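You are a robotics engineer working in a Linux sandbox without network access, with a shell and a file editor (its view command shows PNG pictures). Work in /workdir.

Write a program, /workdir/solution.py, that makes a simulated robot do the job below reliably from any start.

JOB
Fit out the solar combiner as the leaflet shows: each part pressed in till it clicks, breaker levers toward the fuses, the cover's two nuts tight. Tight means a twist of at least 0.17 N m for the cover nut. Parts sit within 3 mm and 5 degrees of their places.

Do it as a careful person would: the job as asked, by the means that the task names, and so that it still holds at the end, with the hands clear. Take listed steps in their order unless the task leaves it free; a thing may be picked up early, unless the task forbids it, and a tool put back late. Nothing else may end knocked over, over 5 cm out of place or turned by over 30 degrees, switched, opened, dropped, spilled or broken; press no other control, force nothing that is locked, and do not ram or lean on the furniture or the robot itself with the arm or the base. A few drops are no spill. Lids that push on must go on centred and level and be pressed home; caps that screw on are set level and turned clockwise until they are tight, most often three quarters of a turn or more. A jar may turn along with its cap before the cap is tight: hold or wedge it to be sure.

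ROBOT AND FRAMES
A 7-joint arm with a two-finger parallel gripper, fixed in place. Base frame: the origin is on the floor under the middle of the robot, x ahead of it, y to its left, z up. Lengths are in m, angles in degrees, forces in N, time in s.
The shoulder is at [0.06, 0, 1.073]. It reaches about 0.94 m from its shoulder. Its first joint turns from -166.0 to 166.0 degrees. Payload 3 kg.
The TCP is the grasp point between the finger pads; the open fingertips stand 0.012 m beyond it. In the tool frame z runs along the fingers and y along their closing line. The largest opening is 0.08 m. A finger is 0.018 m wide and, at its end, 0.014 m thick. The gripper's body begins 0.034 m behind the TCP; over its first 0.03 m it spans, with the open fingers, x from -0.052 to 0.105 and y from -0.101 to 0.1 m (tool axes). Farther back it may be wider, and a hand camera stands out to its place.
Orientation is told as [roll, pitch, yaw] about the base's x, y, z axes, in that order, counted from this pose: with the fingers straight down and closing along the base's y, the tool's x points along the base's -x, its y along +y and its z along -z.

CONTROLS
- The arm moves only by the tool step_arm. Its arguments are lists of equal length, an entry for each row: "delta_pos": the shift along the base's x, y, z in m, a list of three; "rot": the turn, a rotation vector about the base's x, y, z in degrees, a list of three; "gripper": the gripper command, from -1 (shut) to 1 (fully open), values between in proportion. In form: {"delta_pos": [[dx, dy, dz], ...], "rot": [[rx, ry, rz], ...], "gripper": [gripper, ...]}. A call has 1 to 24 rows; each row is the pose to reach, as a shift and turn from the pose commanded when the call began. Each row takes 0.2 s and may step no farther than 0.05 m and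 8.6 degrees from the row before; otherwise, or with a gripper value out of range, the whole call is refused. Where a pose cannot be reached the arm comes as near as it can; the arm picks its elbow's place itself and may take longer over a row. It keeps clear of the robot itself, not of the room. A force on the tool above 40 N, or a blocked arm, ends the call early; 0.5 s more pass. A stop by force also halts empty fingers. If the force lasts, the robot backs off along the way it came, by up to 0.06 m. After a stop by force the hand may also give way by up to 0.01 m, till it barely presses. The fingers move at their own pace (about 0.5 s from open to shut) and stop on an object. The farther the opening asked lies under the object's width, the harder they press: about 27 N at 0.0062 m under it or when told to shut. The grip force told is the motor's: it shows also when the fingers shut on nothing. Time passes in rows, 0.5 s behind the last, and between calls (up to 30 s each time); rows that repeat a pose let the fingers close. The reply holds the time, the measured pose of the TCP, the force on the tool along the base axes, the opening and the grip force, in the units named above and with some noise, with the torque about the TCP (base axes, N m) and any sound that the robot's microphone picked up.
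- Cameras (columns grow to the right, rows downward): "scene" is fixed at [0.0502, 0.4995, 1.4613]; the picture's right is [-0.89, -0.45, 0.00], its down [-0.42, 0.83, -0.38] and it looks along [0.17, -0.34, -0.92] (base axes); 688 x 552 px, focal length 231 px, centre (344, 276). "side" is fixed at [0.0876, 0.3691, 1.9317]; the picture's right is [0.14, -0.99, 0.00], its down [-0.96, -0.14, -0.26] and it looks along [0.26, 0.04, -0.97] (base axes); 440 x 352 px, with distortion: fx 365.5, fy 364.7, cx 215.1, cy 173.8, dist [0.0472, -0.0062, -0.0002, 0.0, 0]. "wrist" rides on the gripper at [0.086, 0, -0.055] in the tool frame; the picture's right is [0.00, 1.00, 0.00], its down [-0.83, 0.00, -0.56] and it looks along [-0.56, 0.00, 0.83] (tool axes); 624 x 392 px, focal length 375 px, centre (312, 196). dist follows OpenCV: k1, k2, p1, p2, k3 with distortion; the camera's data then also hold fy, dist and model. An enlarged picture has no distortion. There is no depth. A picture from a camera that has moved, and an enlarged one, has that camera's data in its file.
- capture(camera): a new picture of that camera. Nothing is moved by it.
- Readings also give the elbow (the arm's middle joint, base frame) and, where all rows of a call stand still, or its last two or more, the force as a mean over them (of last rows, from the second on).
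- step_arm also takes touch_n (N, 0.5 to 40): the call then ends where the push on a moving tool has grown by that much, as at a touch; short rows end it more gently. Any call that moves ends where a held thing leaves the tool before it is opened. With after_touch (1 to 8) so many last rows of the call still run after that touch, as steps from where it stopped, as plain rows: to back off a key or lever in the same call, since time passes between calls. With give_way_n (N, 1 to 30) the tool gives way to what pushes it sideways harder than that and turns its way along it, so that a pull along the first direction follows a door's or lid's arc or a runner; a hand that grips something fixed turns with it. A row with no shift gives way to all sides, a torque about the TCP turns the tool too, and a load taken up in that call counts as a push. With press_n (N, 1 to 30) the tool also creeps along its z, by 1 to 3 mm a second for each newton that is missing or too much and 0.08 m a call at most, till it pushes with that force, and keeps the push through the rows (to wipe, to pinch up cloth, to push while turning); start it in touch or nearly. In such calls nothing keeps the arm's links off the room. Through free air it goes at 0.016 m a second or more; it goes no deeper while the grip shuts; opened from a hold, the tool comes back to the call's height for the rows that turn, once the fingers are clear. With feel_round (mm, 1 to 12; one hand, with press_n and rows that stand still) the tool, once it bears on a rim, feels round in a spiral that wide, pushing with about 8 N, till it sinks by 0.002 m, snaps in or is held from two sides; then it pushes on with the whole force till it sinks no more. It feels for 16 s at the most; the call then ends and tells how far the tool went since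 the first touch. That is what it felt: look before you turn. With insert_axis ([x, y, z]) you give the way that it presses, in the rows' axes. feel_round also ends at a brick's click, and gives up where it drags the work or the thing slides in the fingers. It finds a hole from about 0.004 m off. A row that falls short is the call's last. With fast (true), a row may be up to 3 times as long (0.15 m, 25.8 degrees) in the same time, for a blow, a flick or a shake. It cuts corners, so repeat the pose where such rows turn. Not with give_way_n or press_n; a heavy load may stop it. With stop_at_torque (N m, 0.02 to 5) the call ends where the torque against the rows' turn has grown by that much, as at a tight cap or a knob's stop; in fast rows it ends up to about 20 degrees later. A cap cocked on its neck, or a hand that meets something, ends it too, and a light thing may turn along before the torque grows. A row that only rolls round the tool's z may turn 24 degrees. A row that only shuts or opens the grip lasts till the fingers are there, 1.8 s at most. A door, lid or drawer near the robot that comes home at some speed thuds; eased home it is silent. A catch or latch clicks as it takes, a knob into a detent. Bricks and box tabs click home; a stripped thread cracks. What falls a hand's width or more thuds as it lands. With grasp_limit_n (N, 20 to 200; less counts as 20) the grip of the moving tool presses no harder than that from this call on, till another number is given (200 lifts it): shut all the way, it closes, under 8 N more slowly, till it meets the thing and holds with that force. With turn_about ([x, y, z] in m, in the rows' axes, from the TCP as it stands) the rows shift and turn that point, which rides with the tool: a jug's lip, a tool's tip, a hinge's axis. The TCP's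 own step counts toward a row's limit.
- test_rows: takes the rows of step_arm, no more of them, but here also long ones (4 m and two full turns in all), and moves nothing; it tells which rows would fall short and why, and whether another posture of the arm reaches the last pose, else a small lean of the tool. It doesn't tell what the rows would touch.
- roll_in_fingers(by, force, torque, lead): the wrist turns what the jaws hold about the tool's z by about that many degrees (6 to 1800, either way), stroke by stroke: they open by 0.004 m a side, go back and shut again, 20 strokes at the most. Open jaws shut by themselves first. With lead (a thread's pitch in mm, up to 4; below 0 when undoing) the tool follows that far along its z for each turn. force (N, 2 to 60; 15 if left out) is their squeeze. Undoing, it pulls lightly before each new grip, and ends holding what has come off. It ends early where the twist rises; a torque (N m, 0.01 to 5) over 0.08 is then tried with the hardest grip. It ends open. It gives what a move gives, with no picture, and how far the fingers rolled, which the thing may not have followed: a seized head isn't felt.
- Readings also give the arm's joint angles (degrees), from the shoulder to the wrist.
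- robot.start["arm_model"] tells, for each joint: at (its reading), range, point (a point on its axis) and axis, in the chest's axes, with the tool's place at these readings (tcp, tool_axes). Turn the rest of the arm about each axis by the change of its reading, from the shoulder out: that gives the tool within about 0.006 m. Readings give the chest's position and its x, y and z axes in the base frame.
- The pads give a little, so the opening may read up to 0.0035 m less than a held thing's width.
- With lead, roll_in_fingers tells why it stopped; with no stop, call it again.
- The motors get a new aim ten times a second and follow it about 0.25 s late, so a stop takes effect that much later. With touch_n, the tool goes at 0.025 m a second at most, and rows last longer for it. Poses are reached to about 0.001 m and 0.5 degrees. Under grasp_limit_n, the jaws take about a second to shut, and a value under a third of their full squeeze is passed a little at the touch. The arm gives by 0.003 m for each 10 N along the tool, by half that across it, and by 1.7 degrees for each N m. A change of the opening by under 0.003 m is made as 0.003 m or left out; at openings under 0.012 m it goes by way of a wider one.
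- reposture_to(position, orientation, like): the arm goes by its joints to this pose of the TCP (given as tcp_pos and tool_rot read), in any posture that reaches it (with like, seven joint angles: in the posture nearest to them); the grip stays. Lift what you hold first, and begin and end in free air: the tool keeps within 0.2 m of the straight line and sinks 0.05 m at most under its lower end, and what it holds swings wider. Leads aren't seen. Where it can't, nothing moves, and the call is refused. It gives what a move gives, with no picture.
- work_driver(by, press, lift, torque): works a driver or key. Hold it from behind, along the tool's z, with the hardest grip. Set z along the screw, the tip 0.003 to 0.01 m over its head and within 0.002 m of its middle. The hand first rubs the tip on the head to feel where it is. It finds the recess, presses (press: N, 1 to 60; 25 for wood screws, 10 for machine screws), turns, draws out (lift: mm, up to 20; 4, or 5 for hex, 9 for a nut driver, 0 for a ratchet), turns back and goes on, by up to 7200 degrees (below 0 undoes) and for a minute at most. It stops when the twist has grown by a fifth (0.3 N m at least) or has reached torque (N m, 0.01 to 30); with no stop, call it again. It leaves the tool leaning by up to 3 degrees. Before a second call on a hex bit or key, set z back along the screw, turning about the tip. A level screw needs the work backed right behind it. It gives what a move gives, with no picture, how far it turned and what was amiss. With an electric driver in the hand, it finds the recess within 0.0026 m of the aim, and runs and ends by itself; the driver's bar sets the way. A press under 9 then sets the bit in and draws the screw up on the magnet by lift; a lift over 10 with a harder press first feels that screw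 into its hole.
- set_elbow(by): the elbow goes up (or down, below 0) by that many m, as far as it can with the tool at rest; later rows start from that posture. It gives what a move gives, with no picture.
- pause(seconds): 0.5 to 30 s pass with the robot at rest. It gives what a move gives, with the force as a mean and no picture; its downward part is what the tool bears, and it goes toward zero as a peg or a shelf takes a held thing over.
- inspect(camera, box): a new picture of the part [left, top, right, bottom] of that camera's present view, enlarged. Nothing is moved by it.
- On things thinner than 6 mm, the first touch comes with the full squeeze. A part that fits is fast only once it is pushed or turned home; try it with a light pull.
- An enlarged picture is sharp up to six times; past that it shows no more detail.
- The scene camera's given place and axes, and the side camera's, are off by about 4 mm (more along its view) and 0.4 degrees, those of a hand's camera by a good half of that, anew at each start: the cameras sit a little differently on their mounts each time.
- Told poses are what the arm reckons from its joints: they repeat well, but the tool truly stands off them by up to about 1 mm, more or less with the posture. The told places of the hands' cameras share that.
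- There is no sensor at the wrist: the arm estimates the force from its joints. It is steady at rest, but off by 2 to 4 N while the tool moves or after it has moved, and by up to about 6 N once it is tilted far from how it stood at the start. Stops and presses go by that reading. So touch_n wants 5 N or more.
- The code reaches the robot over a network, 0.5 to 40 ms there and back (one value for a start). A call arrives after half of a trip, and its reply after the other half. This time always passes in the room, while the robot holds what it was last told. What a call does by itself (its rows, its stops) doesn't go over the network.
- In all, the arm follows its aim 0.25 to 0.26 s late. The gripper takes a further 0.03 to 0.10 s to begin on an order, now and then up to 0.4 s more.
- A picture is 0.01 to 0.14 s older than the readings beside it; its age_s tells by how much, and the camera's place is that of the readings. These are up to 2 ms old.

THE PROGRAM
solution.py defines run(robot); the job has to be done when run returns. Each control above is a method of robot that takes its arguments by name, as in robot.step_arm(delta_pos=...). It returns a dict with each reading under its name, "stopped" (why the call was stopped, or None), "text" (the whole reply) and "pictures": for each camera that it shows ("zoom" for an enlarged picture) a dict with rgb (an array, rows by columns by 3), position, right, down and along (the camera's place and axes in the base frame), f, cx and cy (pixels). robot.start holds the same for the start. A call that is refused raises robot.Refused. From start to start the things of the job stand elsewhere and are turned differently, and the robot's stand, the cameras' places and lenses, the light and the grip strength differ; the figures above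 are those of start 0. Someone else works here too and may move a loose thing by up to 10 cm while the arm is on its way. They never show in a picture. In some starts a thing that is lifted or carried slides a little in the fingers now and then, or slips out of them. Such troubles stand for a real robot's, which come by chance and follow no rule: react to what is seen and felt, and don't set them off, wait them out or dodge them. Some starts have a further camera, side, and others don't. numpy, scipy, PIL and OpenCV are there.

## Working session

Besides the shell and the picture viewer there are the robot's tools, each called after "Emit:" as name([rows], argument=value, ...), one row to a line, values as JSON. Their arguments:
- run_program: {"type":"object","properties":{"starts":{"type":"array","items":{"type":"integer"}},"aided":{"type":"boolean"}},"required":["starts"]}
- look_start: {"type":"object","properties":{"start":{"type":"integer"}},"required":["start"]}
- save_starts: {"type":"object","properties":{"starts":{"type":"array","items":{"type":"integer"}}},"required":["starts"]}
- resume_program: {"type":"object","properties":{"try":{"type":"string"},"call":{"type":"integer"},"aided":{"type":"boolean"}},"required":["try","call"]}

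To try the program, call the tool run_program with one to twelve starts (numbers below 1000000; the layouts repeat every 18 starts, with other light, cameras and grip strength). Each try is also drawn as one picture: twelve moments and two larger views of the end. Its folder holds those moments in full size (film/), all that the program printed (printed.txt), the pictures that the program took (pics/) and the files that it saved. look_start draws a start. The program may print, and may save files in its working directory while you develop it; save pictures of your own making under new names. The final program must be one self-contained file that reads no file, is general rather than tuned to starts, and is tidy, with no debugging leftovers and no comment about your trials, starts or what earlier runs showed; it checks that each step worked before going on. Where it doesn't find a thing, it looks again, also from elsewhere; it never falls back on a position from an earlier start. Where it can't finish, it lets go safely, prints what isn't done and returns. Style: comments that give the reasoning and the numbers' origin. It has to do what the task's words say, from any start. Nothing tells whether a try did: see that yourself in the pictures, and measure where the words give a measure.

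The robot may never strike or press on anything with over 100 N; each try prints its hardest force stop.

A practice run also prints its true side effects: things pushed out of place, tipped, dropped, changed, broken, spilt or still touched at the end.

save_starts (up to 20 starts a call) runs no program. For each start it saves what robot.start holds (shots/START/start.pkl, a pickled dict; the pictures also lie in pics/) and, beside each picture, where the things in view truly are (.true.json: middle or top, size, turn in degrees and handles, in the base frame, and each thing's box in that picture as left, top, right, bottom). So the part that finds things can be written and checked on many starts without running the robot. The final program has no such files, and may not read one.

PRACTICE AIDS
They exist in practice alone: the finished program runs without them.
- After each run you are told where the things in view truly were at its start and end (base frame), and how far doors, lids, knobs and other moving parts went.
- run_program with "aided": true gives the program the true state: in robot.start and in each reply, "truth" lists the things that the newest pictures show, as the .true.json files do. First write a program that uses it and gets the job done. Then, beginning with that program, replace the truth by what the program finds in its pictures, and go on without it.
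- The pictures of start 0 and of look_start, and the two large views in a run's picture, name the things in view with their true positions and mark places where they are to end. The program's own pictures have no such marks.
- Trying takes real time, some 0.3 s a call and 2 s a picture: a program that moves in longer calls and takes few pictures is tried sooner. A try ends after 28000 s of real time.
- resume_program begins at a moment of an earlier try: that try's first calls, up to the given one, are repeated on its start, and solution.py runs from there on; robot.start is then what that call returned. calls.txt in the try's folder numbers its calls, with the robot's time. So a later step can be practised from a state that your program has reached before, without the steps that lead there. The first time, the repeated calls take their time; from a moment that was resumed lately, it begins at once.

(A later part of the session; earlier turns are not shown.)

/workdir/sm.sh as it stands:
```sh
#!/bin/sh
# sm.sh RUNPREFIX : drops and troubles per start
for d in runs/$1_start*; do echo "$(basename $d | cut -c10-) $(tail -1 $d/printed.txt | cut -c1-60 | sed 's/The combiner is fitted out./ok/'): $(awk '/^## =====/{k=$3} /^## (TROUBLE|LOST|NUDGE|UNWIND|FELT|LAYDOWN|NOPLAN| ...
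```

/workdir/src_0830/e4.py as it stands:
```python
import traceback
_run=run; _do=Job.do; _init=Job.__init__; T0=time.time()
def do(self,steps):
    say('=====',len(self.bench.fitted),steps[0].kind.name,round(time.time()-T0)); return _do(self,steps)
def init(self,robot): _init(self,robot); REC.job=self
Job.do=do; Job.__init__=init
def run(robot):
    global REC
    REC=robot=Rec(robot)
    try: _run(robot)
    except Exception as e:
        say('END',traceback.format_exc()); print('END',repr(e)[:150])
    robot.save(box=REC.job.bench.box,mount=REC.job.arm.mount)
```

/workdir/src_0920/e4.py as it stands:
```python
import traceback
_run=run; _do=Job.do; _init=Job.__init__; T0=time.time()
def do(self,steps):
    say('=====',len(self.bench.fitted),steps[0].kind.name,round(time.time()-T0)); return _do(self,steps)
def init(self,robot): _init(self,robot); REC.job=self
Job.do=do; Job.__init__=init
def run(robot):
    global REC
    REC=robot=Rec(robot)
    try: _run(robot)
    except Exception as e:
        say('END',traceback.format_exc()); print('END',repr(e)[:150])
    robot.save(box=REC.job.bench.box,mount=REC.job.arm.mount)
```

Emit:
resume_program(try="033_start88", call=331, aided=true)

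```text
start 88: the program ran to its end; ended at 777 s after 58 calls; force stops 0; side effects: none; picture: runs/036_start88/film.png
truly, at the start (base frame, m): clear cover middle [0.244, -0.649, 0.787], turned -127.0 degrees; blue string fuse middle [0.655, -0.011, 0.755], turned -137.0 degrees; yellow string fuse middle [0.626, -0.038, 0.755], turned -137.0 degrees; yellow string fuse middle [0.567, -0.092, 0.755], turned -137.0 degrees; blue string fuse middle [0.596, -0.065, 0.755], turned -137.0 degrees; fuse guard middle [0.741, -0.281, 0.766], turned 148.0 degrees; red surge plug middle [0.371, -0.2, 0.749], turned 160.0 degrees; circuit breaker middle [0.193, -0.409, 0.777], turned -153.0 degrees; green surge plug middle [0.804, -0.163, 0.749], turned -113.0 degrees; circuit breaker middle [0.157, -0.466, 0.777], turned -117.0 degrees; red surge plug middle [0.536, -0.008, 0.749], turned -52.0 degrees; circuit breaker middle [0.094, -0.534, 0.777], turned -143.0 degrees; comb bar middle [0.47, -0.082, 0.746], turned 153.0 degrees; cover nut middle [0.457, -0.161, 0.752], turned 116.0 degrees; cover nut middle [0.666, -0.399, 0.752], turned -177.0 degrees
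truly, at the end (base frame, m): clear cover middle [0.244, -0.649, 0.787], turned -127.0 degrees; blue string fuse middle [0.655, -0.011, 0.755], turned -137.0 degrees; yellow string fuse middle [0.626, -0.038, 0.755], turned -137.0 degrees; yellow string fuse middle [0.567, -0.092, 0.755], turned -137.0 degrees; blue string fuse middle [0.596, -0.065, 0.755], turned -137.0 degrees; fuse guard middle [0.741, -0.281, 0.766], turned 148.0 degrees; red surge plug middle [0.511, -0.338, 0.783], turned -135.0 degrees; circuit breaker middle [0.446, -0.402, 0.793], turned -135.0 degrees; green surge plug middle [0.495, -0.354, 0.783], turned -135.0 degrees; circuit breaker middle [0.431, -0.417, 0.793], turned -135.0 degrees; red surge plug middle [0.48, -0.369, 0.783], turned -135.0 degrees; circuit breaker middle [0.416, -0.433, 0.793], turned -135.0 degrees; comb bar middle [0.453, -0.439, 0.813], turned -136.0 degrees; cover nut middle [0.457, -0.161, 0.752], turned 116.0 degrees; cover nut middle [0.666, -0.399, 0.752], turned -177.0 degrees; leaflet middle [0.61, -0.673, 0.873], turned -134.0 degrees
ok
```

```bash
cd /workdir && cat >> src/e4.py <<'EOF'
_print=print
def print(*a):
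    if not str(a[0]).startswith('Part '): _print(*a)
EOF
./build.sh src/x_dev.py src/e4.py; cp -r src src_1145
```

```text
(no output)
```

Emit:
run_program(starts=[94,95,96,97,98,99,100,101,102,103,104,105], aided=true)

```text
start 94: the program ran to its end; ended at 1409 s after 662 calls; force stops 1, the hardest at 40 N; side effects: none; picture: runs/037_start94/film.png
truly, at the start (base frame, m): clear cover middle [0.84, -0.274, 0.787], turned 179.0 degrees; blue string fuse middle [0.59, 0.457, 0.755], turned -91.0 degrees; yellow string fuse middle [0.59, 0.417, 0.755], turned -91.0 degrees; yellow string fuse middle [0.589, 0.337, 0.755], turned -91.0 degrees; blue string fuse middle [0.589, 0.377, 0.755], turned -91.0 degrees; fuse guard middle [0.852, 0.408, 0.766], turned -170.0 degrees; red surge plug middle [0.883, 0.266, 0.749], turned -140.0 degrees; circuit breaker middle [0.603, -0.109, 0.777], turned -74.0 degrees; green surge plug middle [0.621, 0.537, 0.749], turned -173.0 degrees; circuit breaker middle [0.594, -0.186, 0.777], turned -92.0 degrees; red surge plug middle [0.545, 0.058, 0.749], turned -140.0 degrees; circuit breaker middle [0.583, -0.294, 0.777], turned -118.0 degrees; comb bar middle [0.512, 0.22, 0.746], turned 95.0 degrees; cover nut middle [0.525, 0.34, 0.752], turned -7.0 degrees; cover nut middle [0.662, 0.43, 0.752], turned 24.0 degrees
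truly, at the end (base frame, m): clear cover middle [0.71, 0.105, 0.814], turned -90.0 degrees; blue string fuse middle [0.659, 0.057, 0.767], turned -90.0 degrees; yellow string fuse middle [0.659, 0.089, 0.767], turned -90.0 degrees; yellow string fuse middle [0.658, 0.121, 0.767], turned -90.0 degrees; blue string fuse middle [0.659, 0.153, 0.767], turned -90.0 degrees; fuse guard middle [0.658, 0.105, 0.772], turned 90.0 degrees; red surge plug middle [0.75, 0.129, 0.783], turned 90.0 degrees; circuit breaker middle [0.75, 0.081, 0.793], turned -90.0 degrees; green surge plug middle [0.75, 0.15, 0.783], turned 90.0 degrees; circuit breaker middle [0.75, 0.059, 0.793], turned -90.0 degrees; red surge plug middle [0.75, 0.172, 0.783], turned -90.0 degrees; circuit breaker middle [0.75, 0.038, 0.793], turned -90.0 degrees; comb bar middle [0.781, 0.06, 0.813], turned 90.0 degrees; cover nut middle [0.71, 0.002, 0.852], turned 69.0 degrees; cover nut middle [0.71, 0.208, 0.852], turned 115.0 degrees; leaflet middle [1.047, 0.088, 0.873], turned -88.0 degrees
The combiner is fitted out.

start 95: the program ran to its end; ended at 1212 s after 585 calls; force stops 0; side effects: none; picture: runs/037_start95/film.png
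truly, at the start (base frame, m): clear cover middle [0.701, -0.367, 0.787], turned 85.0 degrees; blue string fuse middle [0.504, 0.379, 0.755], turned -99.0 degrees; yellow string fuse middle [0.498, 0.339, 0.755], turned -99.0 degrees; yellow string fuse middle [0.486, 0.26, 0.755], turned -99.0 degrees; blue string fuse middle [0.492, 0.3, 0.755], turned -99.0 degrees; fuse guard middle [0.742, 0.366, 0.766], turned 20.0 degrees; red surge plug middle [0.659, 0.17, 0.749], turned -80.0 degrees; circuit breaker middle [0.455, -0.201, 0.777], turned -62.0 degrees; green surge plug middle [0.711, 0.258, 0.749], turned -37.0 degrees; circuit breaker middle [0.51, -0.28, 0.777], turned -73.0 degrees; red surge plug middle [0.726, 0.059, 0.749], turned 60.0 degrees; circuit breaker middle [0.412, -0.341, 0.777], turned -85.0 degrees; comb bar middle [0.386, 0.202, 0.746], turned -66.0 degrees; cover nut middle [0.619, 0.234, 0.752], turned 28.0 degrees; cover nut middle [0.601, 0.436, 0.752], turned -123.0 degrees
truly, at the end (base frame, m): clear cover middle [0.56, 0.006, 0.814], turned 90.0 degrees; blue string fuse middle [0.508, -0.043, 0.767], turned -90.0 degrees; yellow string fuse middle [0.509, -0.011, 0.767], turned -90.0 degrees; yellow string fuse middle [0.509, 0.021, 0.767], turned -90.0 degrees; blue string fuse middle [0.509, 0.053, 0.767], turned -90.0 degrees; fuse guard middle [0.508, 0.005, 0.772], turned 90.0 degrees; red surge plug middle [0.6, 0.072, 0.783], turned 90.0 degrees; circuit breaker middle [0.6, -0.019, 0.793], turned -90.0 degrees; green surge plug middle [0.6, 0.05, 0.783], turned 90.0 degrees; circuit breaker middle [0.6, -0.041, 0.793], turned -90.0 degrees; red surge plug middle [0.6, 0.029, 0.783], turned 90.0 degrees; circuit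 breaker middle [0.6, -0.062, 0.793], turned -90.0 degrees; comb bar middle [0.631, -0.04, 0.813], turned -89.0 degrees; cover nut middle [0.56, 0.108, 0.852], turned -156.0 degrees; cover nut middle [0.56, -0.098, 0.852], turned -23.0 degrees; leaflet middle [0.886, 0.071, 0.873], turned -90.0 degrees
The combiner is fitted out.

start 96: the program ran to its end; ended at 1066 s after 505 calls; force stops 0; side effects: none; picture: runs/037_start96/film.png
truly, at the start (base frame, m): clear cover middle [0.626, -0.377, 0.787], turned -101.0 degrees; blue string fuse middle [0.447, 0.314, 0.755], turned -89.0 degrees; yellow string fuse middle [0.448, 0.274, 0.755], turned -89.0 degrees; yellow string fuse middle [0.45, 0.194, 0.755], turned -89.0 degrees; blue string fuse middle [0.449, 0.234, 0.755], turned -89.0 degrees; fuse guard middle [0.578, 0.235, 0.766], turned 161.0 degrees; red surge plug middle [0.609, 0.485, 0.749], turned -163.0 degrees; circuit breaker middle [0.432, -0.258, 0.777], turned -54.0 degrees; green surge plug middle [0.625, 0.395, 0.749], turned 97.0 degrees; circuit breaker middle [0.436, -0.32, 0.777], turned -101.0 degrees; red surge plug middle [0.718, 0.043, 0.749], turned 168.0 degrees; circuit breaker middle [0.421, -0.406, 0.777], turned -67.0 degrees; comb bar middle [0.526, 0.119, 0.748], turned -56.0 degrees; cover nut middle [0.391, -0.008, 0.752], turned -142.0 degrees; cover nut middle [0.474, 0.389, 0.752], turned -19.0 degrees
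truly, at the end (base frame, m): clear cover middle [0.56, -0.045, 0.814], turned -90.0 degrees; blue string fuse middle [0.509, -0.093, 0.767], turned -90.0 degrees; yellow string fuse middle [0.508, -0.061, 0.767], turned -90.0 degrees; yellow string fuse middle [0.508, -0.029, 0.767], turned -90.0 degrees; blue string fuse middle [0.509, 0.003, 0.767], turned -90.0 degrees; fuse guard middle [0.508, -0.045, 0.772], turned 90.0 degrees; red surge plug middle [0.6, -0.022, 0.783], turned 90.0 degrees; circuit breaker middle [0.6, -0.069, 0.793], turned -90.0 degrees; green surge plug middle [0.6, 0.0, 0.783], turned 90.0 degrees; circuit breaker middle [0.6, -0.091, 0.793], turned -90.0 degrees; red surge plug middle [0.6, 0.022, 0.783], turned 90.0 degrees; circuit breaker middle [0.6, -0.112, 0.793], turned -90.0 degrees; comb bar middle [0.631, -0.091, 0.813], turned -90.0 degrees; cover nut middle [0.56, 0.058, 0.852], turned -145.0 degrees; cover nut middle [0.56, -0.148, 0.852], turned -46.0 degrees; leaflet middle [0.908, -0.072, 0.873], turned -94.0 degrees
The combiner is fitted out.

start 97: the program ran to its end; ended at 1072 s after 526 calls; force stops 0; side effects: none; picture: runs/037_start97/film.png
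truly, at the start (base frame, m): clear cover middle [0.63, 0.235, 0.787], turned -39.0 degrees; blue string fuse middle [0.015, 0.556, 0.755], turned -35.0 degrees; yellow string fuse middle [0.048, 0.533, 0.755], turned -35.0 degrees; yellow string fuse middle [0.114, 0.488, 0.755], turned -35.0 degrees; blue string fuse middle [0.081, 0.51, 0.755], turned -35.0 degrees; fuse guard middle [0.244, 0.718, 0.766], turned -45.0 degrees; red surge plug middle [0.399, 0.775, 0.749], turned 11.0 degrees; circuit breaker middle [0.401, 0.221, 0.777], turned -69.0 degrees; green surge plug middle [0.038, 0.702, 0.749], turned -102.0 degrees; circuit breaker middle [0.483, 0.117, 0.777], turned -44.0 degrees; red surge plug middle [0.436, 0.592, 0.749], turned 72.0 degrees; circuit breaker middle [0.515, 0.061, 0.777], turned -22.0 degrees; comb bar middle [0.138, 0.597, 0.746], turned -148.0 degrees; cover nut middle [0.252, 0.315, 0.752], turned -30.0 degrees; cover nut middle [0.079, 0.638, 0.752], turned -176.0 degrees; fuse board middle [0.086, 0.507, 0.749], turned -35.0 degrees
truly, at the end (base frame, m): clear cover middle [0.357, 0.435, 0.814], turned -45.0 degrees; blue string fuse middle [0.355, 0.364, 0.768], turned -45.0 degrees; yellow string fuse middle [0.332, 0.387, 0.767], turned -45.0 degrees; yellow string fuse middle [0.309, 0.41, 0.767], turned -45.0 degrees; blue string fuse middle [0.287, 0.433, 0.767], turned -45.0 degrees; fuse guard middle [0.32, 0.398, 0.772], turned -45.0 degrees; red surge plug middle [0.369, 0.479, 0.783], turned 135.0 degrees; circuit breaker middle [0.402, 0.446, 0.793], turned -45.0 degrees; green surge plug middle [0.354, 0.495, 0.783], turned 135.0 degrees; circuit breaker middle [0.418, 0.431, 0.793], turned -45.0 degrees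; red surge plug middle [0.339, 0.51, 0.783], turned 135.0 degrees; circuit breaker middle [0.433, 0.416, 0.793], turned -45.0 degrees; comb bar middle [0.439, 0.453, 0.813], turned -45.0 degrees; cover nut middle [0.284, 0.508, 0.852], turned 45.0 degrees; cover nut middle [0.43, 0.362, 0.852], turned 168.0 degrees; leaflet middle [0.676, 0.592, 0.873], turned -47.0 degrees
The combiner is fitted out.

start 98: the program ran to its end; ended at 1036 s after 504 calls; force stops 0; side effects: none; picture: runs/037_start98/film.png
truly, at the start (base frame, m): clear cover middle [0.644, 0.236, 0.787], turned -31.0 degrees; blue string fuse middle [0.008, 0.592, 0.755], turned -44.0 degrees; yellow string fuse middle [0.037, 0.564, 0.755], turned -44.0 degrees; yellow string fuse middle [0.094, 0.508, 0.755], turned -44.0 degrees; blue string fuse middle [0.065, 0.536, 0.755], turned -44.0 degrees; fuse guard middle [0.092, 0.821, 0.766], turned 111.0 degrees; red surge plug middle [0.245, 0.759, 0.749], turned 71.0 degrees; circuit breaker middle [0.402, 0.173, 0.777], turned -57.0 degrees; green surge plug middle [-0.069, 0.709, 0.749], turned -5.0 degrees; circuit breaker middle [0.485, 0.122, 0.777], turned -41.0 degrees; red surge plug middle [0.406, 0.595, 0.749], turned -64.0 degrees; circuit breaker middle [0.524, 0.059, 0.777], turned -49.0 degrees; comb bar middle [0.192, 0.665, 0.746], turned -106.0 degrees; cover nut middle [0.285, 0.639, 0.752], turned -5.0 degrees; cover nut middle [0.076, 0.707, 0.752], turned -36.0 degrees
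truly, at the end (base frame, m): clear cover middle [0.357, 0.435, 0.814], turned -45.0 degrees; blue string fuse middle [0.355, 0.365, 0.767], turned -45.0 degrees; yellow string fuse middle [0.309, 0.41, 0.767], turned -45.0 degrees; yellow string fuse middle [0.332, 0.387, 0.767], turned -45.0 degrees; blue string fuse middle [0.287, 0.433, 0.767], turned -45.0 degrees; fuse guard middle [0.32, 0.398, 0.772], turned 135.0 degrees; red surge plug middle [0.368, 0.48, 0.783], turned 135.0 degrees; circuit breaker middle [0.402, 0.446, 0.793], turned -45.0 degrees; green surge plug middle [0.354, 0.495, 0.783], turned -45.0 degrees; circuit breaker middle [0.418, 0.431, 0.793], turned -45.0 degrees; red surge plug middle [0.338, 0.511, 0.783], turned 135.0 degrees; circuit breaker middle [0.433, 0.416, 0.793], turned -45.0 degrees; comb bar middle [0.439, 0.453, 0.813], turned -45.0 degrees; cover nut middle [0.43, 0.362, 0.852], turned 158.0 degrees; cover nut middle [0.284, 0.508, 0.852], turned -49.0 degrees; leaflet middle [0.528, 0.686, 0.873], turned -46.0 degrees
The combiner is fitted out.

start 99: the program ran to its end; ended at 1096 s after 537 calls; force stops 0; side effects: none; picture: runs/037_start99/film.png
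truly, at the start (base frame, m): clear cover middle [0.672, -0.192, 0.787], turned -96.0 degrees; blue string fuse middle [0.532, 0.51, 0.755], turned -93.0 degrees; yellow string fuse middle [0.53, 0.47, 0.755], turned -93.0 degrees; yellow string fuse middle [0.526, 0.39, 0.755], turned -93.0 degrees; blue string fuse middle [0.528, 0.43, 0.755], turned -93.0 degrees; fuse guard middle [0.767, 0.315, 0.766], turned 93.0 degrees; red surge plug middle [0.44, 0.515, 0.749], turned 177.0 degrees; circuit breaker middle [0.454, -0.054, 0.777], turned -121.0 degrees; green surge plug middle [0.62, 0.485, 0.749], turned -108.0 degrees; circuit breaker middle [0.458, -0.119, 0.777], turned -98.0 degrees; red surge plug middle [0.618, 0.298, 0.749], turned -8.0 degrees; circuit breaker middle [0.479, -0.166, 0.777], turned -83.0 degrees; comb bar middle [0.468, 0.104, 0.746], turned 60.0 degrees; cover nut middle [0.449, 0.205, 0.752], turned 40.0 degrees; cover nut middle [0.754, 0.46, 0.752], turned 137.0 degrees
truly, at the end (base frame, m): clear cover middle [0.61, 0.105, 0.814], turned -90.0 degrees; blue string fuse middle [0.559, 0.057, 0.767], turned -90.0 degrees; yellow string fuse middle [0.559, 0.121, 0.767], turned -90.0 degrees; yellow string fuse middle [0.559, 0.089, 0.767], turned -90.0 degrees; blue string fuse middle [0.559, 0.153, 0.767], turned -90.0 degrees; fuse guard middle [0.558, 0.105, 0.772], turned 90.0 degrees; red surge plug middle [0.65, 0.129, 0.783], turned 90.0 degrees; circuit breaker middle [0.65, 0.059, 0.793], turned -90.0 degrees; green surge plug middle [0.65, 0.15, 0.783], turned -90.0 degrees; circuit breaker middle [0.65, 0.081, 0.793], turned -90.0 degrees; red surge plug middle [0.65, 0.172, 0.783], turned -90.0 degrees;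 circuit breaker middle [0.65, 0.038, 0.793], turned -90.0 degrees; comb bar middle [0.681, 0.059, 0.813], turned -90.0 degrees; cover nut middle [0.61, 0.208, 0.852], turned 160.0 degrees; cover nut middle [0.61, 0.002, 0.852], turned 106.0 degrees; leaflet middle [0.932, 0.05, 0.873], turned -91.0 degrees
The combiner is fitted out.

start 100: the program ran to its end; ended at 1045 s after 489 calls; force stops 0; side effects: none; picture: runs/037_start100/film.png
truly, at the start (base frame, m): clear cover middle [0.799, 0.334, 0.787], turned 46.0 degrees; blue string fuse middle [0.157, 0.66, 0.755], turned -58.0 degrees; yellow string fuse middle [0.178, 0.626, 0.755], turned -58.0 degrees; yellow string fuse middle [0.22, 0.558, 0.755], turned -58.0 degrees; blue string fuse middle [0.199, 0.592, 0.755], turned -58.0 degrees; fuse guard middle [0.361, 0.764, 0.766], turned 148.0 degrees; red surge plug middle [0.339, 0.645, 0.749], turned -91.0 degrees; circuit breaker middle [0.479, 0.243, 0.777], turned -83.0 degrees; green surge plug middle [0.023, 0.716, 0.749], turned -82.0 degrees; circuit breaker middle [0.561, 0.214, 0.777], turned -67.0 degrees; red surge plug middle [0.093, 0.831, 0.749], turned 110.0 degrees; circuit breaker middle [0.647, 0.169, 0.777], turned -57.0 degrees; comb bar middle [0.565, 0.571, 0.746], turned 128.0 degrees; cover nut middle [0.664, 0.496, 0.752], turned -105.0 degrees; cover nut middle [0.307, 0.389, 0.752], turned 119.0 degrees
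truly, at the end (base frame, m): clear cover middle [0.463, 0.47, 0.814], turned 135.0 degrees; blue string fuse middle [0.461, 0.4, 0.767], turned -45.0 degrees; yellow string fuse middle [0.415, 0.445, 0.767], turned -45.0 degrees; yellow string fuse middle [0.438, 0.423, 0.767], turned -45.0 degrees; blue string fuse middle [0.392, 0.467, 0.767], turned -45.0 degrees; fuse guard middle [0.426, 0.433, 0.772], turned 135.0 degrees; red surge plug middle [0.444, 0.546, 0.783], turned 135.0 degrees; circuit breaker middle [0.524, 0.466, 0.793], turned -45.0 degrees; green surge plug middle [0.46, 0.53, 0.783], turned 135.0 degrees; circuit breaker middle [0.508, 0.482, 0.793], turned -45.0 degrees; red surge plug middle [0.475, 0.515, 0.783], turned -45.0 degrees; circuit breaker middle [0.539, 0.451, 0.793], turned -46.0 degrees; comb bar middle [0.546, 0.488, 0.813], turned 134.0 degrees; cover nut middle [0.536, 0.397, 0.852], turned -157.0 degrees; cover nut middle [0.39, 0.543, 0.852], turned -112.0 degrees; leaflet middle [0.65, 0.746, 0.873], turned -45.0 degrees
The combiner is fitted out.

start 101: the program ran to its end; ended at 1116 s after 535 calls; force stops 0; side effects: none; picture: runs/037_start101/film.png
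truly, at the start (base frame, m): clear cover middle [0.676, -0.212, 0.787], turned 77.0 degrees; blue string fuse middle [0.549, 0.483, 0.755], turned -87.0 degrees; yellow string fuse middle [0.551, 0.443, 0.755], turned -87.0 degrees; yellow string fuse middle [0.556, 0.363, 0.755], turned -87.0 degrees; blue string fuse middle [0.553, 0.403, 0.755], turned -87.0 degrees; fuse guard middle [0.799, 0.414, 0.766], turned -133.0 degrees; red surge plug middle [0.458, 0.531, 0.749], turned 139.0 degrees; circuit breaker middle [0.451, -0.072, 0.777], turned -90.0 degrees; green surge plug middle [0.644, 0.584, 0.749], turned -102.0 degrees; circuit breaker middle [0.472, -0.189, 0.777], turned -89.0 degrees; red surge plug middle [0.665, 0.329, 0.749], turned -179.0 degrees; circuit breaker middle [0.479, -0.234, 0.777], turned -83.0 degrees; comb bar middle [0.749, 0.278, 0.746], turned 11.0 degrees; cover nut middle [0.451, 0.459, 0.752], turned 170.0 degrees; cover nut middle [0.481, 0.402, 0.752], turned -77.0 degrees
truly, at the end (base frame, m): clear cover middle [0.61, 0.105, 0.814], turned 90.0 degrees; blue string fuse middle [0.559, 0.057, 0.767], turned -90.0 degrees; yellow string fuse middle [0.559, 0.089, 0.767], turned -90.0 degrees; yellow string fuse middle [0.558, 0.121, 0.767], turned -90.0 degrees; blue string fuse middle [0.559, 0.153, 0.767], turned -90.0 degrees; fuse guard middle [0.558, 0.105, 0.772], turned -90.0 degrees; red surge plug middle [0.65, 0.129, 0.783], turned 90.0 degrees; circuit breaker middle [0.65, 0.081, 0.793], turned -90.0 degrees; green surge plug middle [0.65, 0.149, 0.783], turned -90.0 degrees; circuit breaker middle [0.651, 0.059, 0.795], turned -90.0 degrees; red surge plug middle [0.65, 0.172, 0.783], turned 90.0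 degrees; circuit breaker middle [0.65, 0.038, 0.793], turned -90.0 degrees; comb bar middle [0.681, 0.06, 0.813], turned -90.0 degrees; cover nut middle [0.61, 0.208, 0.852], turned -159.0 degrees; cover nut middle [0.61, 0.002, 0.852], turned 38.0 degrees; leaflet middle [0.919, 0.101, 0.873], turned -91.0 degrees
The combiner is fitted out.

start 102: the program ran to its end; ended at 1140 s after 530 calls; force stops 0; side effects: none; picture: runs/037_start102/film.png
truly, at the start (base frame, m): clear cover middle [0.593, 0.437, 0.787], turned 49.0 degrees; blue string fuse middle [0.02, 0.772, 0.755], turned -45.0 degrees; yellow string fuse middle [0.049, 0.743, 0.755], turned -45.0 degrees; yellow string fuse middle [0.105, 0.687, 0.755], turned -45.0 degrees; blue string fuse middle [0.077, 0.715, 0.755], turned -45.0 degrees; fuse guard middle [0.198, 0.852, 0.766], turned 141.0 degrees; red surge plug middle [0.259, 0.752, 0.749], turned -136.0 degrees; circuit breaker middle [0.355, 0.371, 0.777], turned -57.0 degrees; green surge plug middle [-0.007, 0.681, 0.749], turned -135.0 degrees; circuit breaker middle [0.398, 0.338, 0.777], turned -27.0 degrees; red surge plug middle [-0.081, 0.731, 0.749], turned -135.0 degrees; circuit breaker middle [0.519, 0.249, 0.777], turned -46.0 degrees; comb bar middle [0.193, 0.448, 0.746], turned -87.0 degrees; cover nut middle [0.098, 0.806, 0.752], turned 141.0 degrees; cover nut middle [0.405, 0.749, 0.752], turned 131.0 degrees
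truly, at the end (base frame, m): clear cover middle [0.358, 0.576, 0.814], turned 135.0 degrees; blue string fuse middle [0.287, 0.574, 0.767], turned -45.0 degrees; yellow string fuse middle [0.332, 0.529, 0.767], turned -45.0 degrees; yellow string fuse middle [0.309, 0.551, 0.767], turned -45.0 degrees; blue string fuse middle [0.355, 0.506, 0.767], turned -45.0 degrees; fuse guard middle [0.32, 0.54, 0.772], turned 135.0 degrees; red surge plug middle [0.338, 0.652, 0.783], turned 135.0 degrees; circuit breaker middle [0.402, 0.588, 0.793], turned -45.0 degrees; green surge plug middle [0.353, 0.637, 0.783], turned 135.0 degrees; circuit breaker middle [0.418, 0.572, 0.793], turned -45.0 degrees; red surge plug middle [0.369, 0.621, 0.783], turned 135.0 degrees; circuit breaker middle [0.433, 0.557, 0.793], turned -45.0 degrees; comb bar middle [0.439, 0.594, 0.813], turned 134.0 degrees; cover nut middle [0.284, 0.649, 0.852], turned -147.0 degrees; cover nut middle [0.43, 0.503, 0.852], turned 65.0 degrees; leaflet middle [0.622, 0.8, 0.873], turned -45.0 degrees
The combiner is fitted out.

start 103: the program ran to its end; ended at 1167 s after 553 calls; force stops 0; side effects: none; picture: runs/037_start103/film.png
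truly, at the start (base frame, m): clear cover middle [0.739, 0.308, 0.787], turned -138.0 degrees; blue string fuse middle [0.141, 0.649, 0.755], turned -33.0 degrees; yellow string fuse middle [0.175, 0.627, 0.755], turned -33.0 degrees; yellow string fuse middle [0.242, 0.584, 0.755], turned -33.0 degrees; blue string fuse middle [0.208, 0.606, 0.755], turned -33.0 degrees; fuse guard middle [0.469, 0.674, 0.766], turned -136.0 degrees; red surge plug middle [0.374, 0.707, 0.749], turned 117.0 degrees; circuit breaker middle [0.526, 0.22, 0.777], turned -26.0 degrees; green surge plug middle [0.296, 0.664, 0.749], turned 131.0 degrees; circuit breaker middle [0.571, 0.193, 0.777], turned -41.0 degrees; red surge plug middle [0.293, 0.443, 0.749], turned 143.0 degrees; circuit breaker middle [0.759, 0.112, 0.777], turned -40.0 degrees; comb bar middle [0.216, 0.76, 0.746], turned 87.0 degrees; cover nut middle [0.582, 0.622, 0.752], turned -173.0 degrees; cover nut middle [0.432, 0.292, 0.752], turned 82.0 degrees; fuse board middle [0.213, 0.602, 0.749], turned -33.0 degrees
truly, at the end (base frame, m): clear cover middle [0.499, 0.436, 0.814], turned -45.0 degrees; blue string fuse middle [0.495, 0.364, 0.767], turned -45.0 degrees; yellow string fuse middle [0.473, 0.387, 0.767], turned -45.0 degrees; yellow string fuse middle [0.451, 0.41, 0.767], turned -45.0 degrees; blue string fuse middle [0.428, 0.432, 0.767], turned -45.0 degrees; fuse guard middle [0.462, 0.398, 0.772], turned 135.0 degrees; red surge plug middle [0.51, 0.48, 0.783], turned 135.0 degrees; circuit breaker middle [0.544, 0.446, 0.793], turned -45.0 degrees; green surge plug middle [0.495, 0.495, 0.783], turned 135.0 degrees; circuit breaker middle [0.559, 0.431, 0.793], turned -45.0 degrees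; red surge plug middle [0.48, 0.51, 0.783], turned 135.0 degrees; circuit breaker middle [0.574, 0.416, 0.793], turned -45.0 degrees; comb bar middle [0.581, 0.453, 0.813], turned 135.0 degrees; cover nut middle [0.571, 0.362, 0.852], turned 141.0 degrees; cover nut middle [0.426, 0.508, 0.852], turned -13.0 degrees; leaflet middle [0.819, 0.608, 0.873], turned -50.0 degrees
The combiner is fitted out.

start 104: the program ran to its end; ended at 1722 s after 665 calls; force stops 0; side effects: none; picture: runs/037_start104/film.png
truly, at the start (base frame, m): clear cover middle [0.758, 0.295, 0.787], turned -113.0 degrees; blue string fuse middle [0.013, 0.624, 0.755], turned -43.0 degrees; yellow string fuse middle [0.042, 0.597, 0.755], turned -43.0 degrees; yellow string fuse middle [0.101, 0.542, 0.755], turned -43.0 degrees; blue string fuse middle [0.071, 0.569, 0.755], turned -43.0 degrees; fuse guard middle [0.194, 0.646, 0.766], turned -66.0 degrees; red surge plug middle [0.372, 0.633, 0.749], turned 29.0 degrees; circuit breaker middle [0.439, 0.212, 0.777], turned -63.0 degrees; green surge plug middle [0.224, 0.825, 0.749], turned 80.0 degrees; circuit breaker middle [0.523, 0.184, 0.777], turned -19.0 degrees; red surge plug middle [0.025, 0.528, 0.749], turned 83.0 degrees; circuit breaker middle [0.527, 0.093, 0.777], turned -36.0 degrees; comb bar middle [0.056, 0.724, 0.746], turned 148.0 degrees; cover nut middle [0.533, 0.319, 0.752], turned -80.0 degrees; cover nut middle [-0.05, 0.78, 0.752], turned -131.0 degrees
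truly, at the end (base frame, m): clear cover middle [0.357, 0.435, 0.814], turned -45.0 degrees; blue string fuse middle [0.287, 0.432, 0.767], turned -45.0 degrees; yellow string fuse middle [0.332, 0.387, 0.767], turned -45.0 degrees; yellow string fuse middle [0.309, 0.41, 0.767], turned -45.0 degrees; blue string fuse middle [0.355, 0.365, 0.767], turned -45.0 degrees; fuse guard middle [0.32, 0.398, 0.772], turned -45.0 degrees; red surge plug middle [0.338, 0.51, 0.783], turned 135.0 degrees; circuit breaker middle [0.402, 0.446, 0.793], turned -45.0 degrees; green surge plug middle [0.353, 0.495, 0.783], turned 135.0 degrees; circuit breaker middle [0.418, 0.431, 0.793], turned -45.0 degrees; red surge plug middle [0.369, 0.48, 0.783], turned 135.0 degrees; circuit breaker middle [0.433, 0.416, 0.793], turned -45.0 degrees; comb bar middle [0.439, 0.453, 0.813], turned 134.0 degrees; cover nut middle [0.284, 0.508, 0.852], turned -61.0 degrees; cover nut middle [0.43, 0.362, 0.852], turned -145.0 degrees; leaflet middle [0.564, 0.671, 0.873], turned -44.0 degrees
The combiner is fitted out.

start 105: the program ran to its end; ended at 1217 s after 588 calls; force stops 0; side effects: none; picture: runs/037_start105/film.png
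truly, at the start (base frame, m): clear cover middle [0.696, 0.301, 0.787], turned 145.0 degrees; blue string fuse middle [0.033, 0.782, 0.755], turned -59.0 degrees; yellow string fuse middle [0.054, 0.748, 0.755], turned -59.0 degrees; yellow string fuse middle [0.096, 0.68, 0.755], turned -59.0 degrees; blue string fuse middle [0.075, 0.714, 0.755], turned -59.0 degrees; fuse guard middle [0.265, 0.85, 0.766], turned -151.0 degrees; red surge plug middle [0.105, 0.511, 0.749], turned 108.0 degrees; circuit breaker middle [0.373, 0.287, 0.777], turned -44.0 degrees; green surge plug middle [0.293, 0.701, 0.749], turned -117.0 degrees; circuit breaker middle [0.415, 0.243, 0.777], turned -11.0 degrees; red surge plug middle [0.206, 0.735, 0.749], turned -143.0 degrees; circuit breaker middle [0.491, 0.157, 0.777], turned -75.0 degrees; comb bar middle [0.271, 0.363, 0.746], turned 153.0 degrees; cover nut middle [0.446, 0.625, 0.752], turned -46.0 degrees; cover nut middle [0.225, 0.425, 0.752], turned -139.0 degrees; fuse board middle [0.078, 0.709, 0.749], turned -59.0 degrees
truly, at the end (base frame, m): clear cover middle [0.357, 0.506, 0.814], turned 135.0 degrees; blue string fuse middle [0.355, 0.435, 0.767], turned -45.0 degrees; yellow string fuse middle [0.332, 0.458, 0.767], turned -45.0 degrees; yellow string fuse middle [0.309, 0.481, 0.767], turned -45.0 degrees; blue string fuse middle [0.287, 0.503, 0.767], turned -45.0 degrees; fuse guard middle [0.32, 0.469, 0.772], turned 135.0 degrees; red surge plug middle [0.369, 0.55, 0.783], turned 135.0 degrees; circuit breaker middle [0.402, 0.517, 0.793], turned -45.0 degrees; green surge plug middle [0.354, 0.565, 0.783], turned 135.0 degrees; circuit breaker middle [0.418, 0.502, 0.793], turned -45.0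 degrees; red surge plug middle [0.338, 0.581, 0.783], turned -45.0 degrees; circuit breaker middle [0.433, 0.486, 0.793], turned -45.0 degrees; comb bar middle [0.439, 0.524, 0.813], turned 135.0 degrees; cover nut middle [0.43, 0.433, 0.852], turned 23.0 degrees; cover nut middle [0.284, 0.578, 0.852], turned -36.0 degrees; leaflet middle [0.572, 0.745, 0.873], turned -40.0 degrees
The combiner is fitted out.
```

```bash
cd /workdir && sh sm.sh 037
```

```text
100 ok: <7>FELT [-0.4,0.3,-1.5][0.7,0.1,-0.1] True; 
101 ok: <4>FELT [-1.4,0.4,1][2.8,3,-0.1] False; <5>FELT [-1.2,0,0.9][2.3,-0.1,0.8] False; 
102 ok: <6>UNWIND [61,40,8,90,121,-21,-108]; <9>FELT [-0,-0.8,-2][0.8,-0.6,-0.3] True; <12>ROOM cover nut inf; <12>LAYDOWN 51 [407,342.4,740.1][-1,0.5,34]; 
103 ok: <0>NOPLAN red plug; <7>FELT [-0.5,0.3,0.8][1.9,-0.4,-0] True; <9>FELT [-0.1,-0.2,-2][-0.5,0.1,0.3] True; <10>FELT [0,0.3,-1.4][0.4,0.4,-0] True; <13>L[-13,12,143]; 
104 ok: <6>L[52,72,106]; <6>NOPLAN comb bar; <6>NOPLAN comb bar; <6>NOPLAN clear cover; <6>NUDGE comb bar [[178,92,21],[178,72,21]] Fals; <6>NOPLAN comb bar; <6>NOPLAN clear cover; <6>NUDGE comb bar [[178,87,21],[161,97,21]] Fals; <6>NOPLAN comb bar; <6>NOPLAN clear cover; <6>NUDGE comb bar [[157,97,22],[174,87,22]] Fals; <6>NOPLAN comb bar; <6>NUDGE comb bar [[174,87,21],[174,107,21]] Fal; <6>comb bar does not come to lie a
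105 ok: <0>L[-163,-49,34]; <0>L[-164,-51,33]; <6>comb bar has slid too far in the fingers; <6>LAYDOWN 54 [510.2,176.3,746.5][-81.6,-47.4,46.8]; <6>L[340,-123,43]; <12>ROOM cover nut inf; 
94 ok: <0>hand stopped 25 mm and 3 degrees short; <0>LAYDOWN 0 [700.8,325.8,740.2][0,-0.7,-119.8]; <0>hand stopped 19 mm and 3 degrees short; <0>LAYDOWN -3 [701,326.2,740.2][1,0.1,-119.9]; <0>hand stopped 19 mm and 3 degrees short; <0>LAYDOWN -3 [700.9,326.1,740.2][0.6,0,-120.2]; <0>L[-86,133,57]; <0>NOPLAN red plug; <2>NOPLAN red plug; <2>NOPLAN red plug; <2>NUDGE red plug [[-144,197,9],[-134,180,9]] Tr; <2>LAYDOWN 21 [532
95 ok: <2>L[-47,150,53]; <4>FELT [0.4,-0.2,-1.1][-0.1,-0.1,0.2] True; 
96 ok: <0>L[-148,100,67]; <9>FELT [-0.1,-0.1,-1.1][1.4,0,-0.6] True; 
97 ok: <10>FELT [-0,-0.7,-1.4][0.2,-0.3,0.3] True; 
98 ok: 
99 ok: <6>LAYDOWN 0 [500.5,-117.2,746.7][-78.2,-55.1,53.8]; 
```

```bash
cd /workdir && ls && ls src && wc -l src/*.py && sh sm.sh 037 | head -80
```

```text
ba.py
ba2.py
ba3.py
boxes0.pkl
build.sh
cal.pkl
ds.py
dv.py
ed1.py
ed10.py
ed11.py
ed12.py
ed13.py
ed14.py
ed15.py
ed16.py
ed17.py
ed18.py
ed19.py
ed2.py
ed20.py
ed3.py
ed4.py
ed5.py
ed6.py
ed7.py
ed8.py
ed9.py
final.sh
final_0945.py
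found0.pkl
found17.pkl
fp.py
fv.py
fw.py
gv.py
lib.py
mont.py
o.prof
o1.txt
o2.txt
pics
pv.py
q12.pkl
runs
rv.py
samples016.pkl
shots
sm.sh
sn.py
solution.py
src
src_0640
src_0830
src_0920
src_1145
start0
sub.py
t1.py
t10.py
t11.py
t12.py
t13.py
t14.py
t15.py
t16.py
t17.py
t18.py
t19.py
t2.py
t20.py
t21.py
t22.py
t23.py
t24.py
t25.py
t26.py
t27.py
t28.py
t29.py
t3.py
t30.py
t31.py
t32.py
t33.py
t34.py
t35.py
t36.py
t37.py
t38.py
t39.py
t4.py
t40.py
t41.py
t42.py
t43.py
t44.py
t45.py
t46.py
t47.py
t5.py
t6.py
t7.py
t8.py
t9.py
td.py
tf.sh
tq.sh
tr.sh
truth.py
ts.sh
tune.py
tune2.py
v
x9.pkl
a_head.py
b_kin.py
c_shape.py
d_models.py
e1.py
e10.py
e2.py
e3.py
e4.py
e5.py
e6.py
e7.py
e8.py
e9.py
e_vision.py
f_fit.py
g_arm.py
h_bench.py
i_plan.py
j_job.py
k_run.py
x_base.py
x_dev.py
    97 src/a_head.py
   104 src/b_kin.py
   131 src/c_shape.py
   206 src/d_models.py
    13 src/e1.py
    19 src/e10.py
    26 src/e2.py
    18 src/e3.py
    16 src/e4.py
    47 src/e5.py
    13 src/e6.py
    40 src/e7.py
     9 src/e8.py
    17 src/e9.py
   237 src/e_vision.py
   126 src/f_fit.py
   177 src/g_arm.py
   270 src/h_bench.py
   447 src/i_plan.py
   625 src/j_job.py
    19 src/k_run.py
    47 src/x_base.py
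    44 src/x_dev.py
  2748 total
100 ok: <7>FELT [-0.4,0.3,-1.5][0.7,0.1,-0.1] True; 
101 ok: <4>FELT [-1.4,0.4,1][2.8,3,-0.1] False; <5>FELT [-1.2,0,0.9][2.3,-0.1,0.8] False; 
102 ok: <6>UNWIND [61,40,8,90,121,-21,-108]; <9>FELT [-0,-0.8,-2][0.8,-0.6,-0.3] True; <12>ROOM cover nut inf; <12>LAYDOWN 51 [407,342.4,740.1][-1,0.5,34]; 
103 ok: <0>NOPLAN red plug; <7>FELT [-0.5,0.3,0.8][1.9,-0.4,-0] True; <9>FELT [-0.1,-0.2,-2][-0.5,0.1,0.3] True; <10>FELT [0,0.3,-1.4][0.4,0.4,-0] True; <13>L[-13,12,143]; 
104 ok: <6>L[52,72,106]; <6>NOPLAN comb bar; <6>NOPLAN comb bar; <6>NOPLAN clear cover; <6>NUDGE comb bar [[178,92,21],[178,72,21]] Fals; <6>NOPLAN comb bar; <6>NOPLAN clear cover; <6>NUDGE comb bar [[178,87,21],[161,97,21]] Fals; <6>NOPLAN comb bar; <6>NOPLAN clear cover; <6>NUDGE comb bar [[157,97,22],[174,87,22]] Fals; <6>NOPLAN comb bar; <6>NUDGE comb bar [[174,87,21],[174,107,21]] Fal; <6>comb bar does not come to lie a
105 ok: <0>L[-163,-49,34]; <0>L[-164,-51,33]; <6>comb bar has slid too far in the fingers; <6>LAYDOWN 54 [510.2,176.3,746.5][-81.6,-47.4,46.8]; <6>L[340,-123,43]; <12>ROOM cover nut inf; 
94 ok: <0>hand stopped 25 mm and 3 degrees short; <0>LAYDOWN 0 [700.8,325.8,740.2][0,-0.7,-119.8]; <0>hand stopped 19 mm and 3 degrees short; <0>LAYDOWN -3 [701,326.2,740.2][1,0.1,-119.9]; <0>hand stopped 19 mm and 3 degrees short; <0>LAYDOWN -3 [700.9,326.1,740.2][0.6,0,-120.2]; <0>L[-86,133,57]; <0>NOPLAN red plug; <2>NOPLAN red plug; <2>NOPLAN red plug; <2>NUDGE red plug [[-144,197,9],[-134,180,9]] Tr; <2>LAYDOWN 21 [532
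95 ok: <2>L[-47,150,53]; <4>FELT [0.4,-0.2,-1.1][-0.1,-0.1,0.2] True; 
96 ok: <0>L[-148,100,67]; <9>FELT [-0.1,-0.1,-1.1][1.4,0,-0.6] True; 
97 ok: <10>FELT [-0,-0.7,-1.4][0.2,-0.3,0.3] True; 
98 ok: 
99 ok: <6>LAYDOWN 0 [500.5,-117.2,746.7][-78.2,-55.1,53.8]; 
```

```bash
cd /workdir && cat tf.sh; N=40 sh tf.sh 037_start101 4; N=40 sh tf.sh 037_start101 5; N=40 sh tf.sh 037_start101 6
```

```text
#!/bin/sh
# tf.sh RUN STEP : the notable lines of one step
awk -v k="$2" '/^## =====/{f=($3==k)} f' runs/$1/trace.txt | awk '/pic [0-9]+$/{p=$NF} /^## (DROP|FAILED|HUNT|TROUBLE|NOPLAN|NUDGE|ROOM|move|examined|UNWIND|LAYDOWN|FELT|PUSHED|=====|END|left)/{print "p" p, substr($0,4)}' | sed 's/np.float64//; s/true-est/te/g; s/\.0\b//g; s/, /,/g' | grep -v "slipped out" | cut -c1-${W:-140} | head -${N:-40}
p ===== 4 breaker 365
p57 examined breaker [((0.69),'te [-1.5,0.5,0.2] z 0.777 tilt 0')]
p57 move breaker 0 0 45 True from [295,-139,37]
p61 FELT [-1.4,0.4,1][2.8,3,-0.1] False
p61 PUSHED -0.6 True
p62 left te [0.2,0.2,0] z 0.793 tilt 0
p ===== 5 breaker 396
p63 examined breaker [((0.71),'te [-0.4,0.7,0.3] z 0.777 tilt 0')]
p63 move breaker 0 0 45 True from [339,-132,37]
p67 FELT [-1.2,0,0.9][2.3,-0.1,0.8] False
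p67 PUSHED -0.5 True
p68 left te [-0.3,0.1,0] z 0.793 tilt 0
p ===== 6 comb bar 423
p69 examined comb bar [((0.62),'te [0.7,-0.2,0.2] z 0.746 tilt 90')]
p69 move comb bar 0 0 43 False from [-174,140,6]
p72 move comb bar 50 -40 20 True from [230,-130,6]
p76 PUSHED 1.4 True
p77 left te [-0.7,0.2,0.8] z 0.813 tilt 0
```

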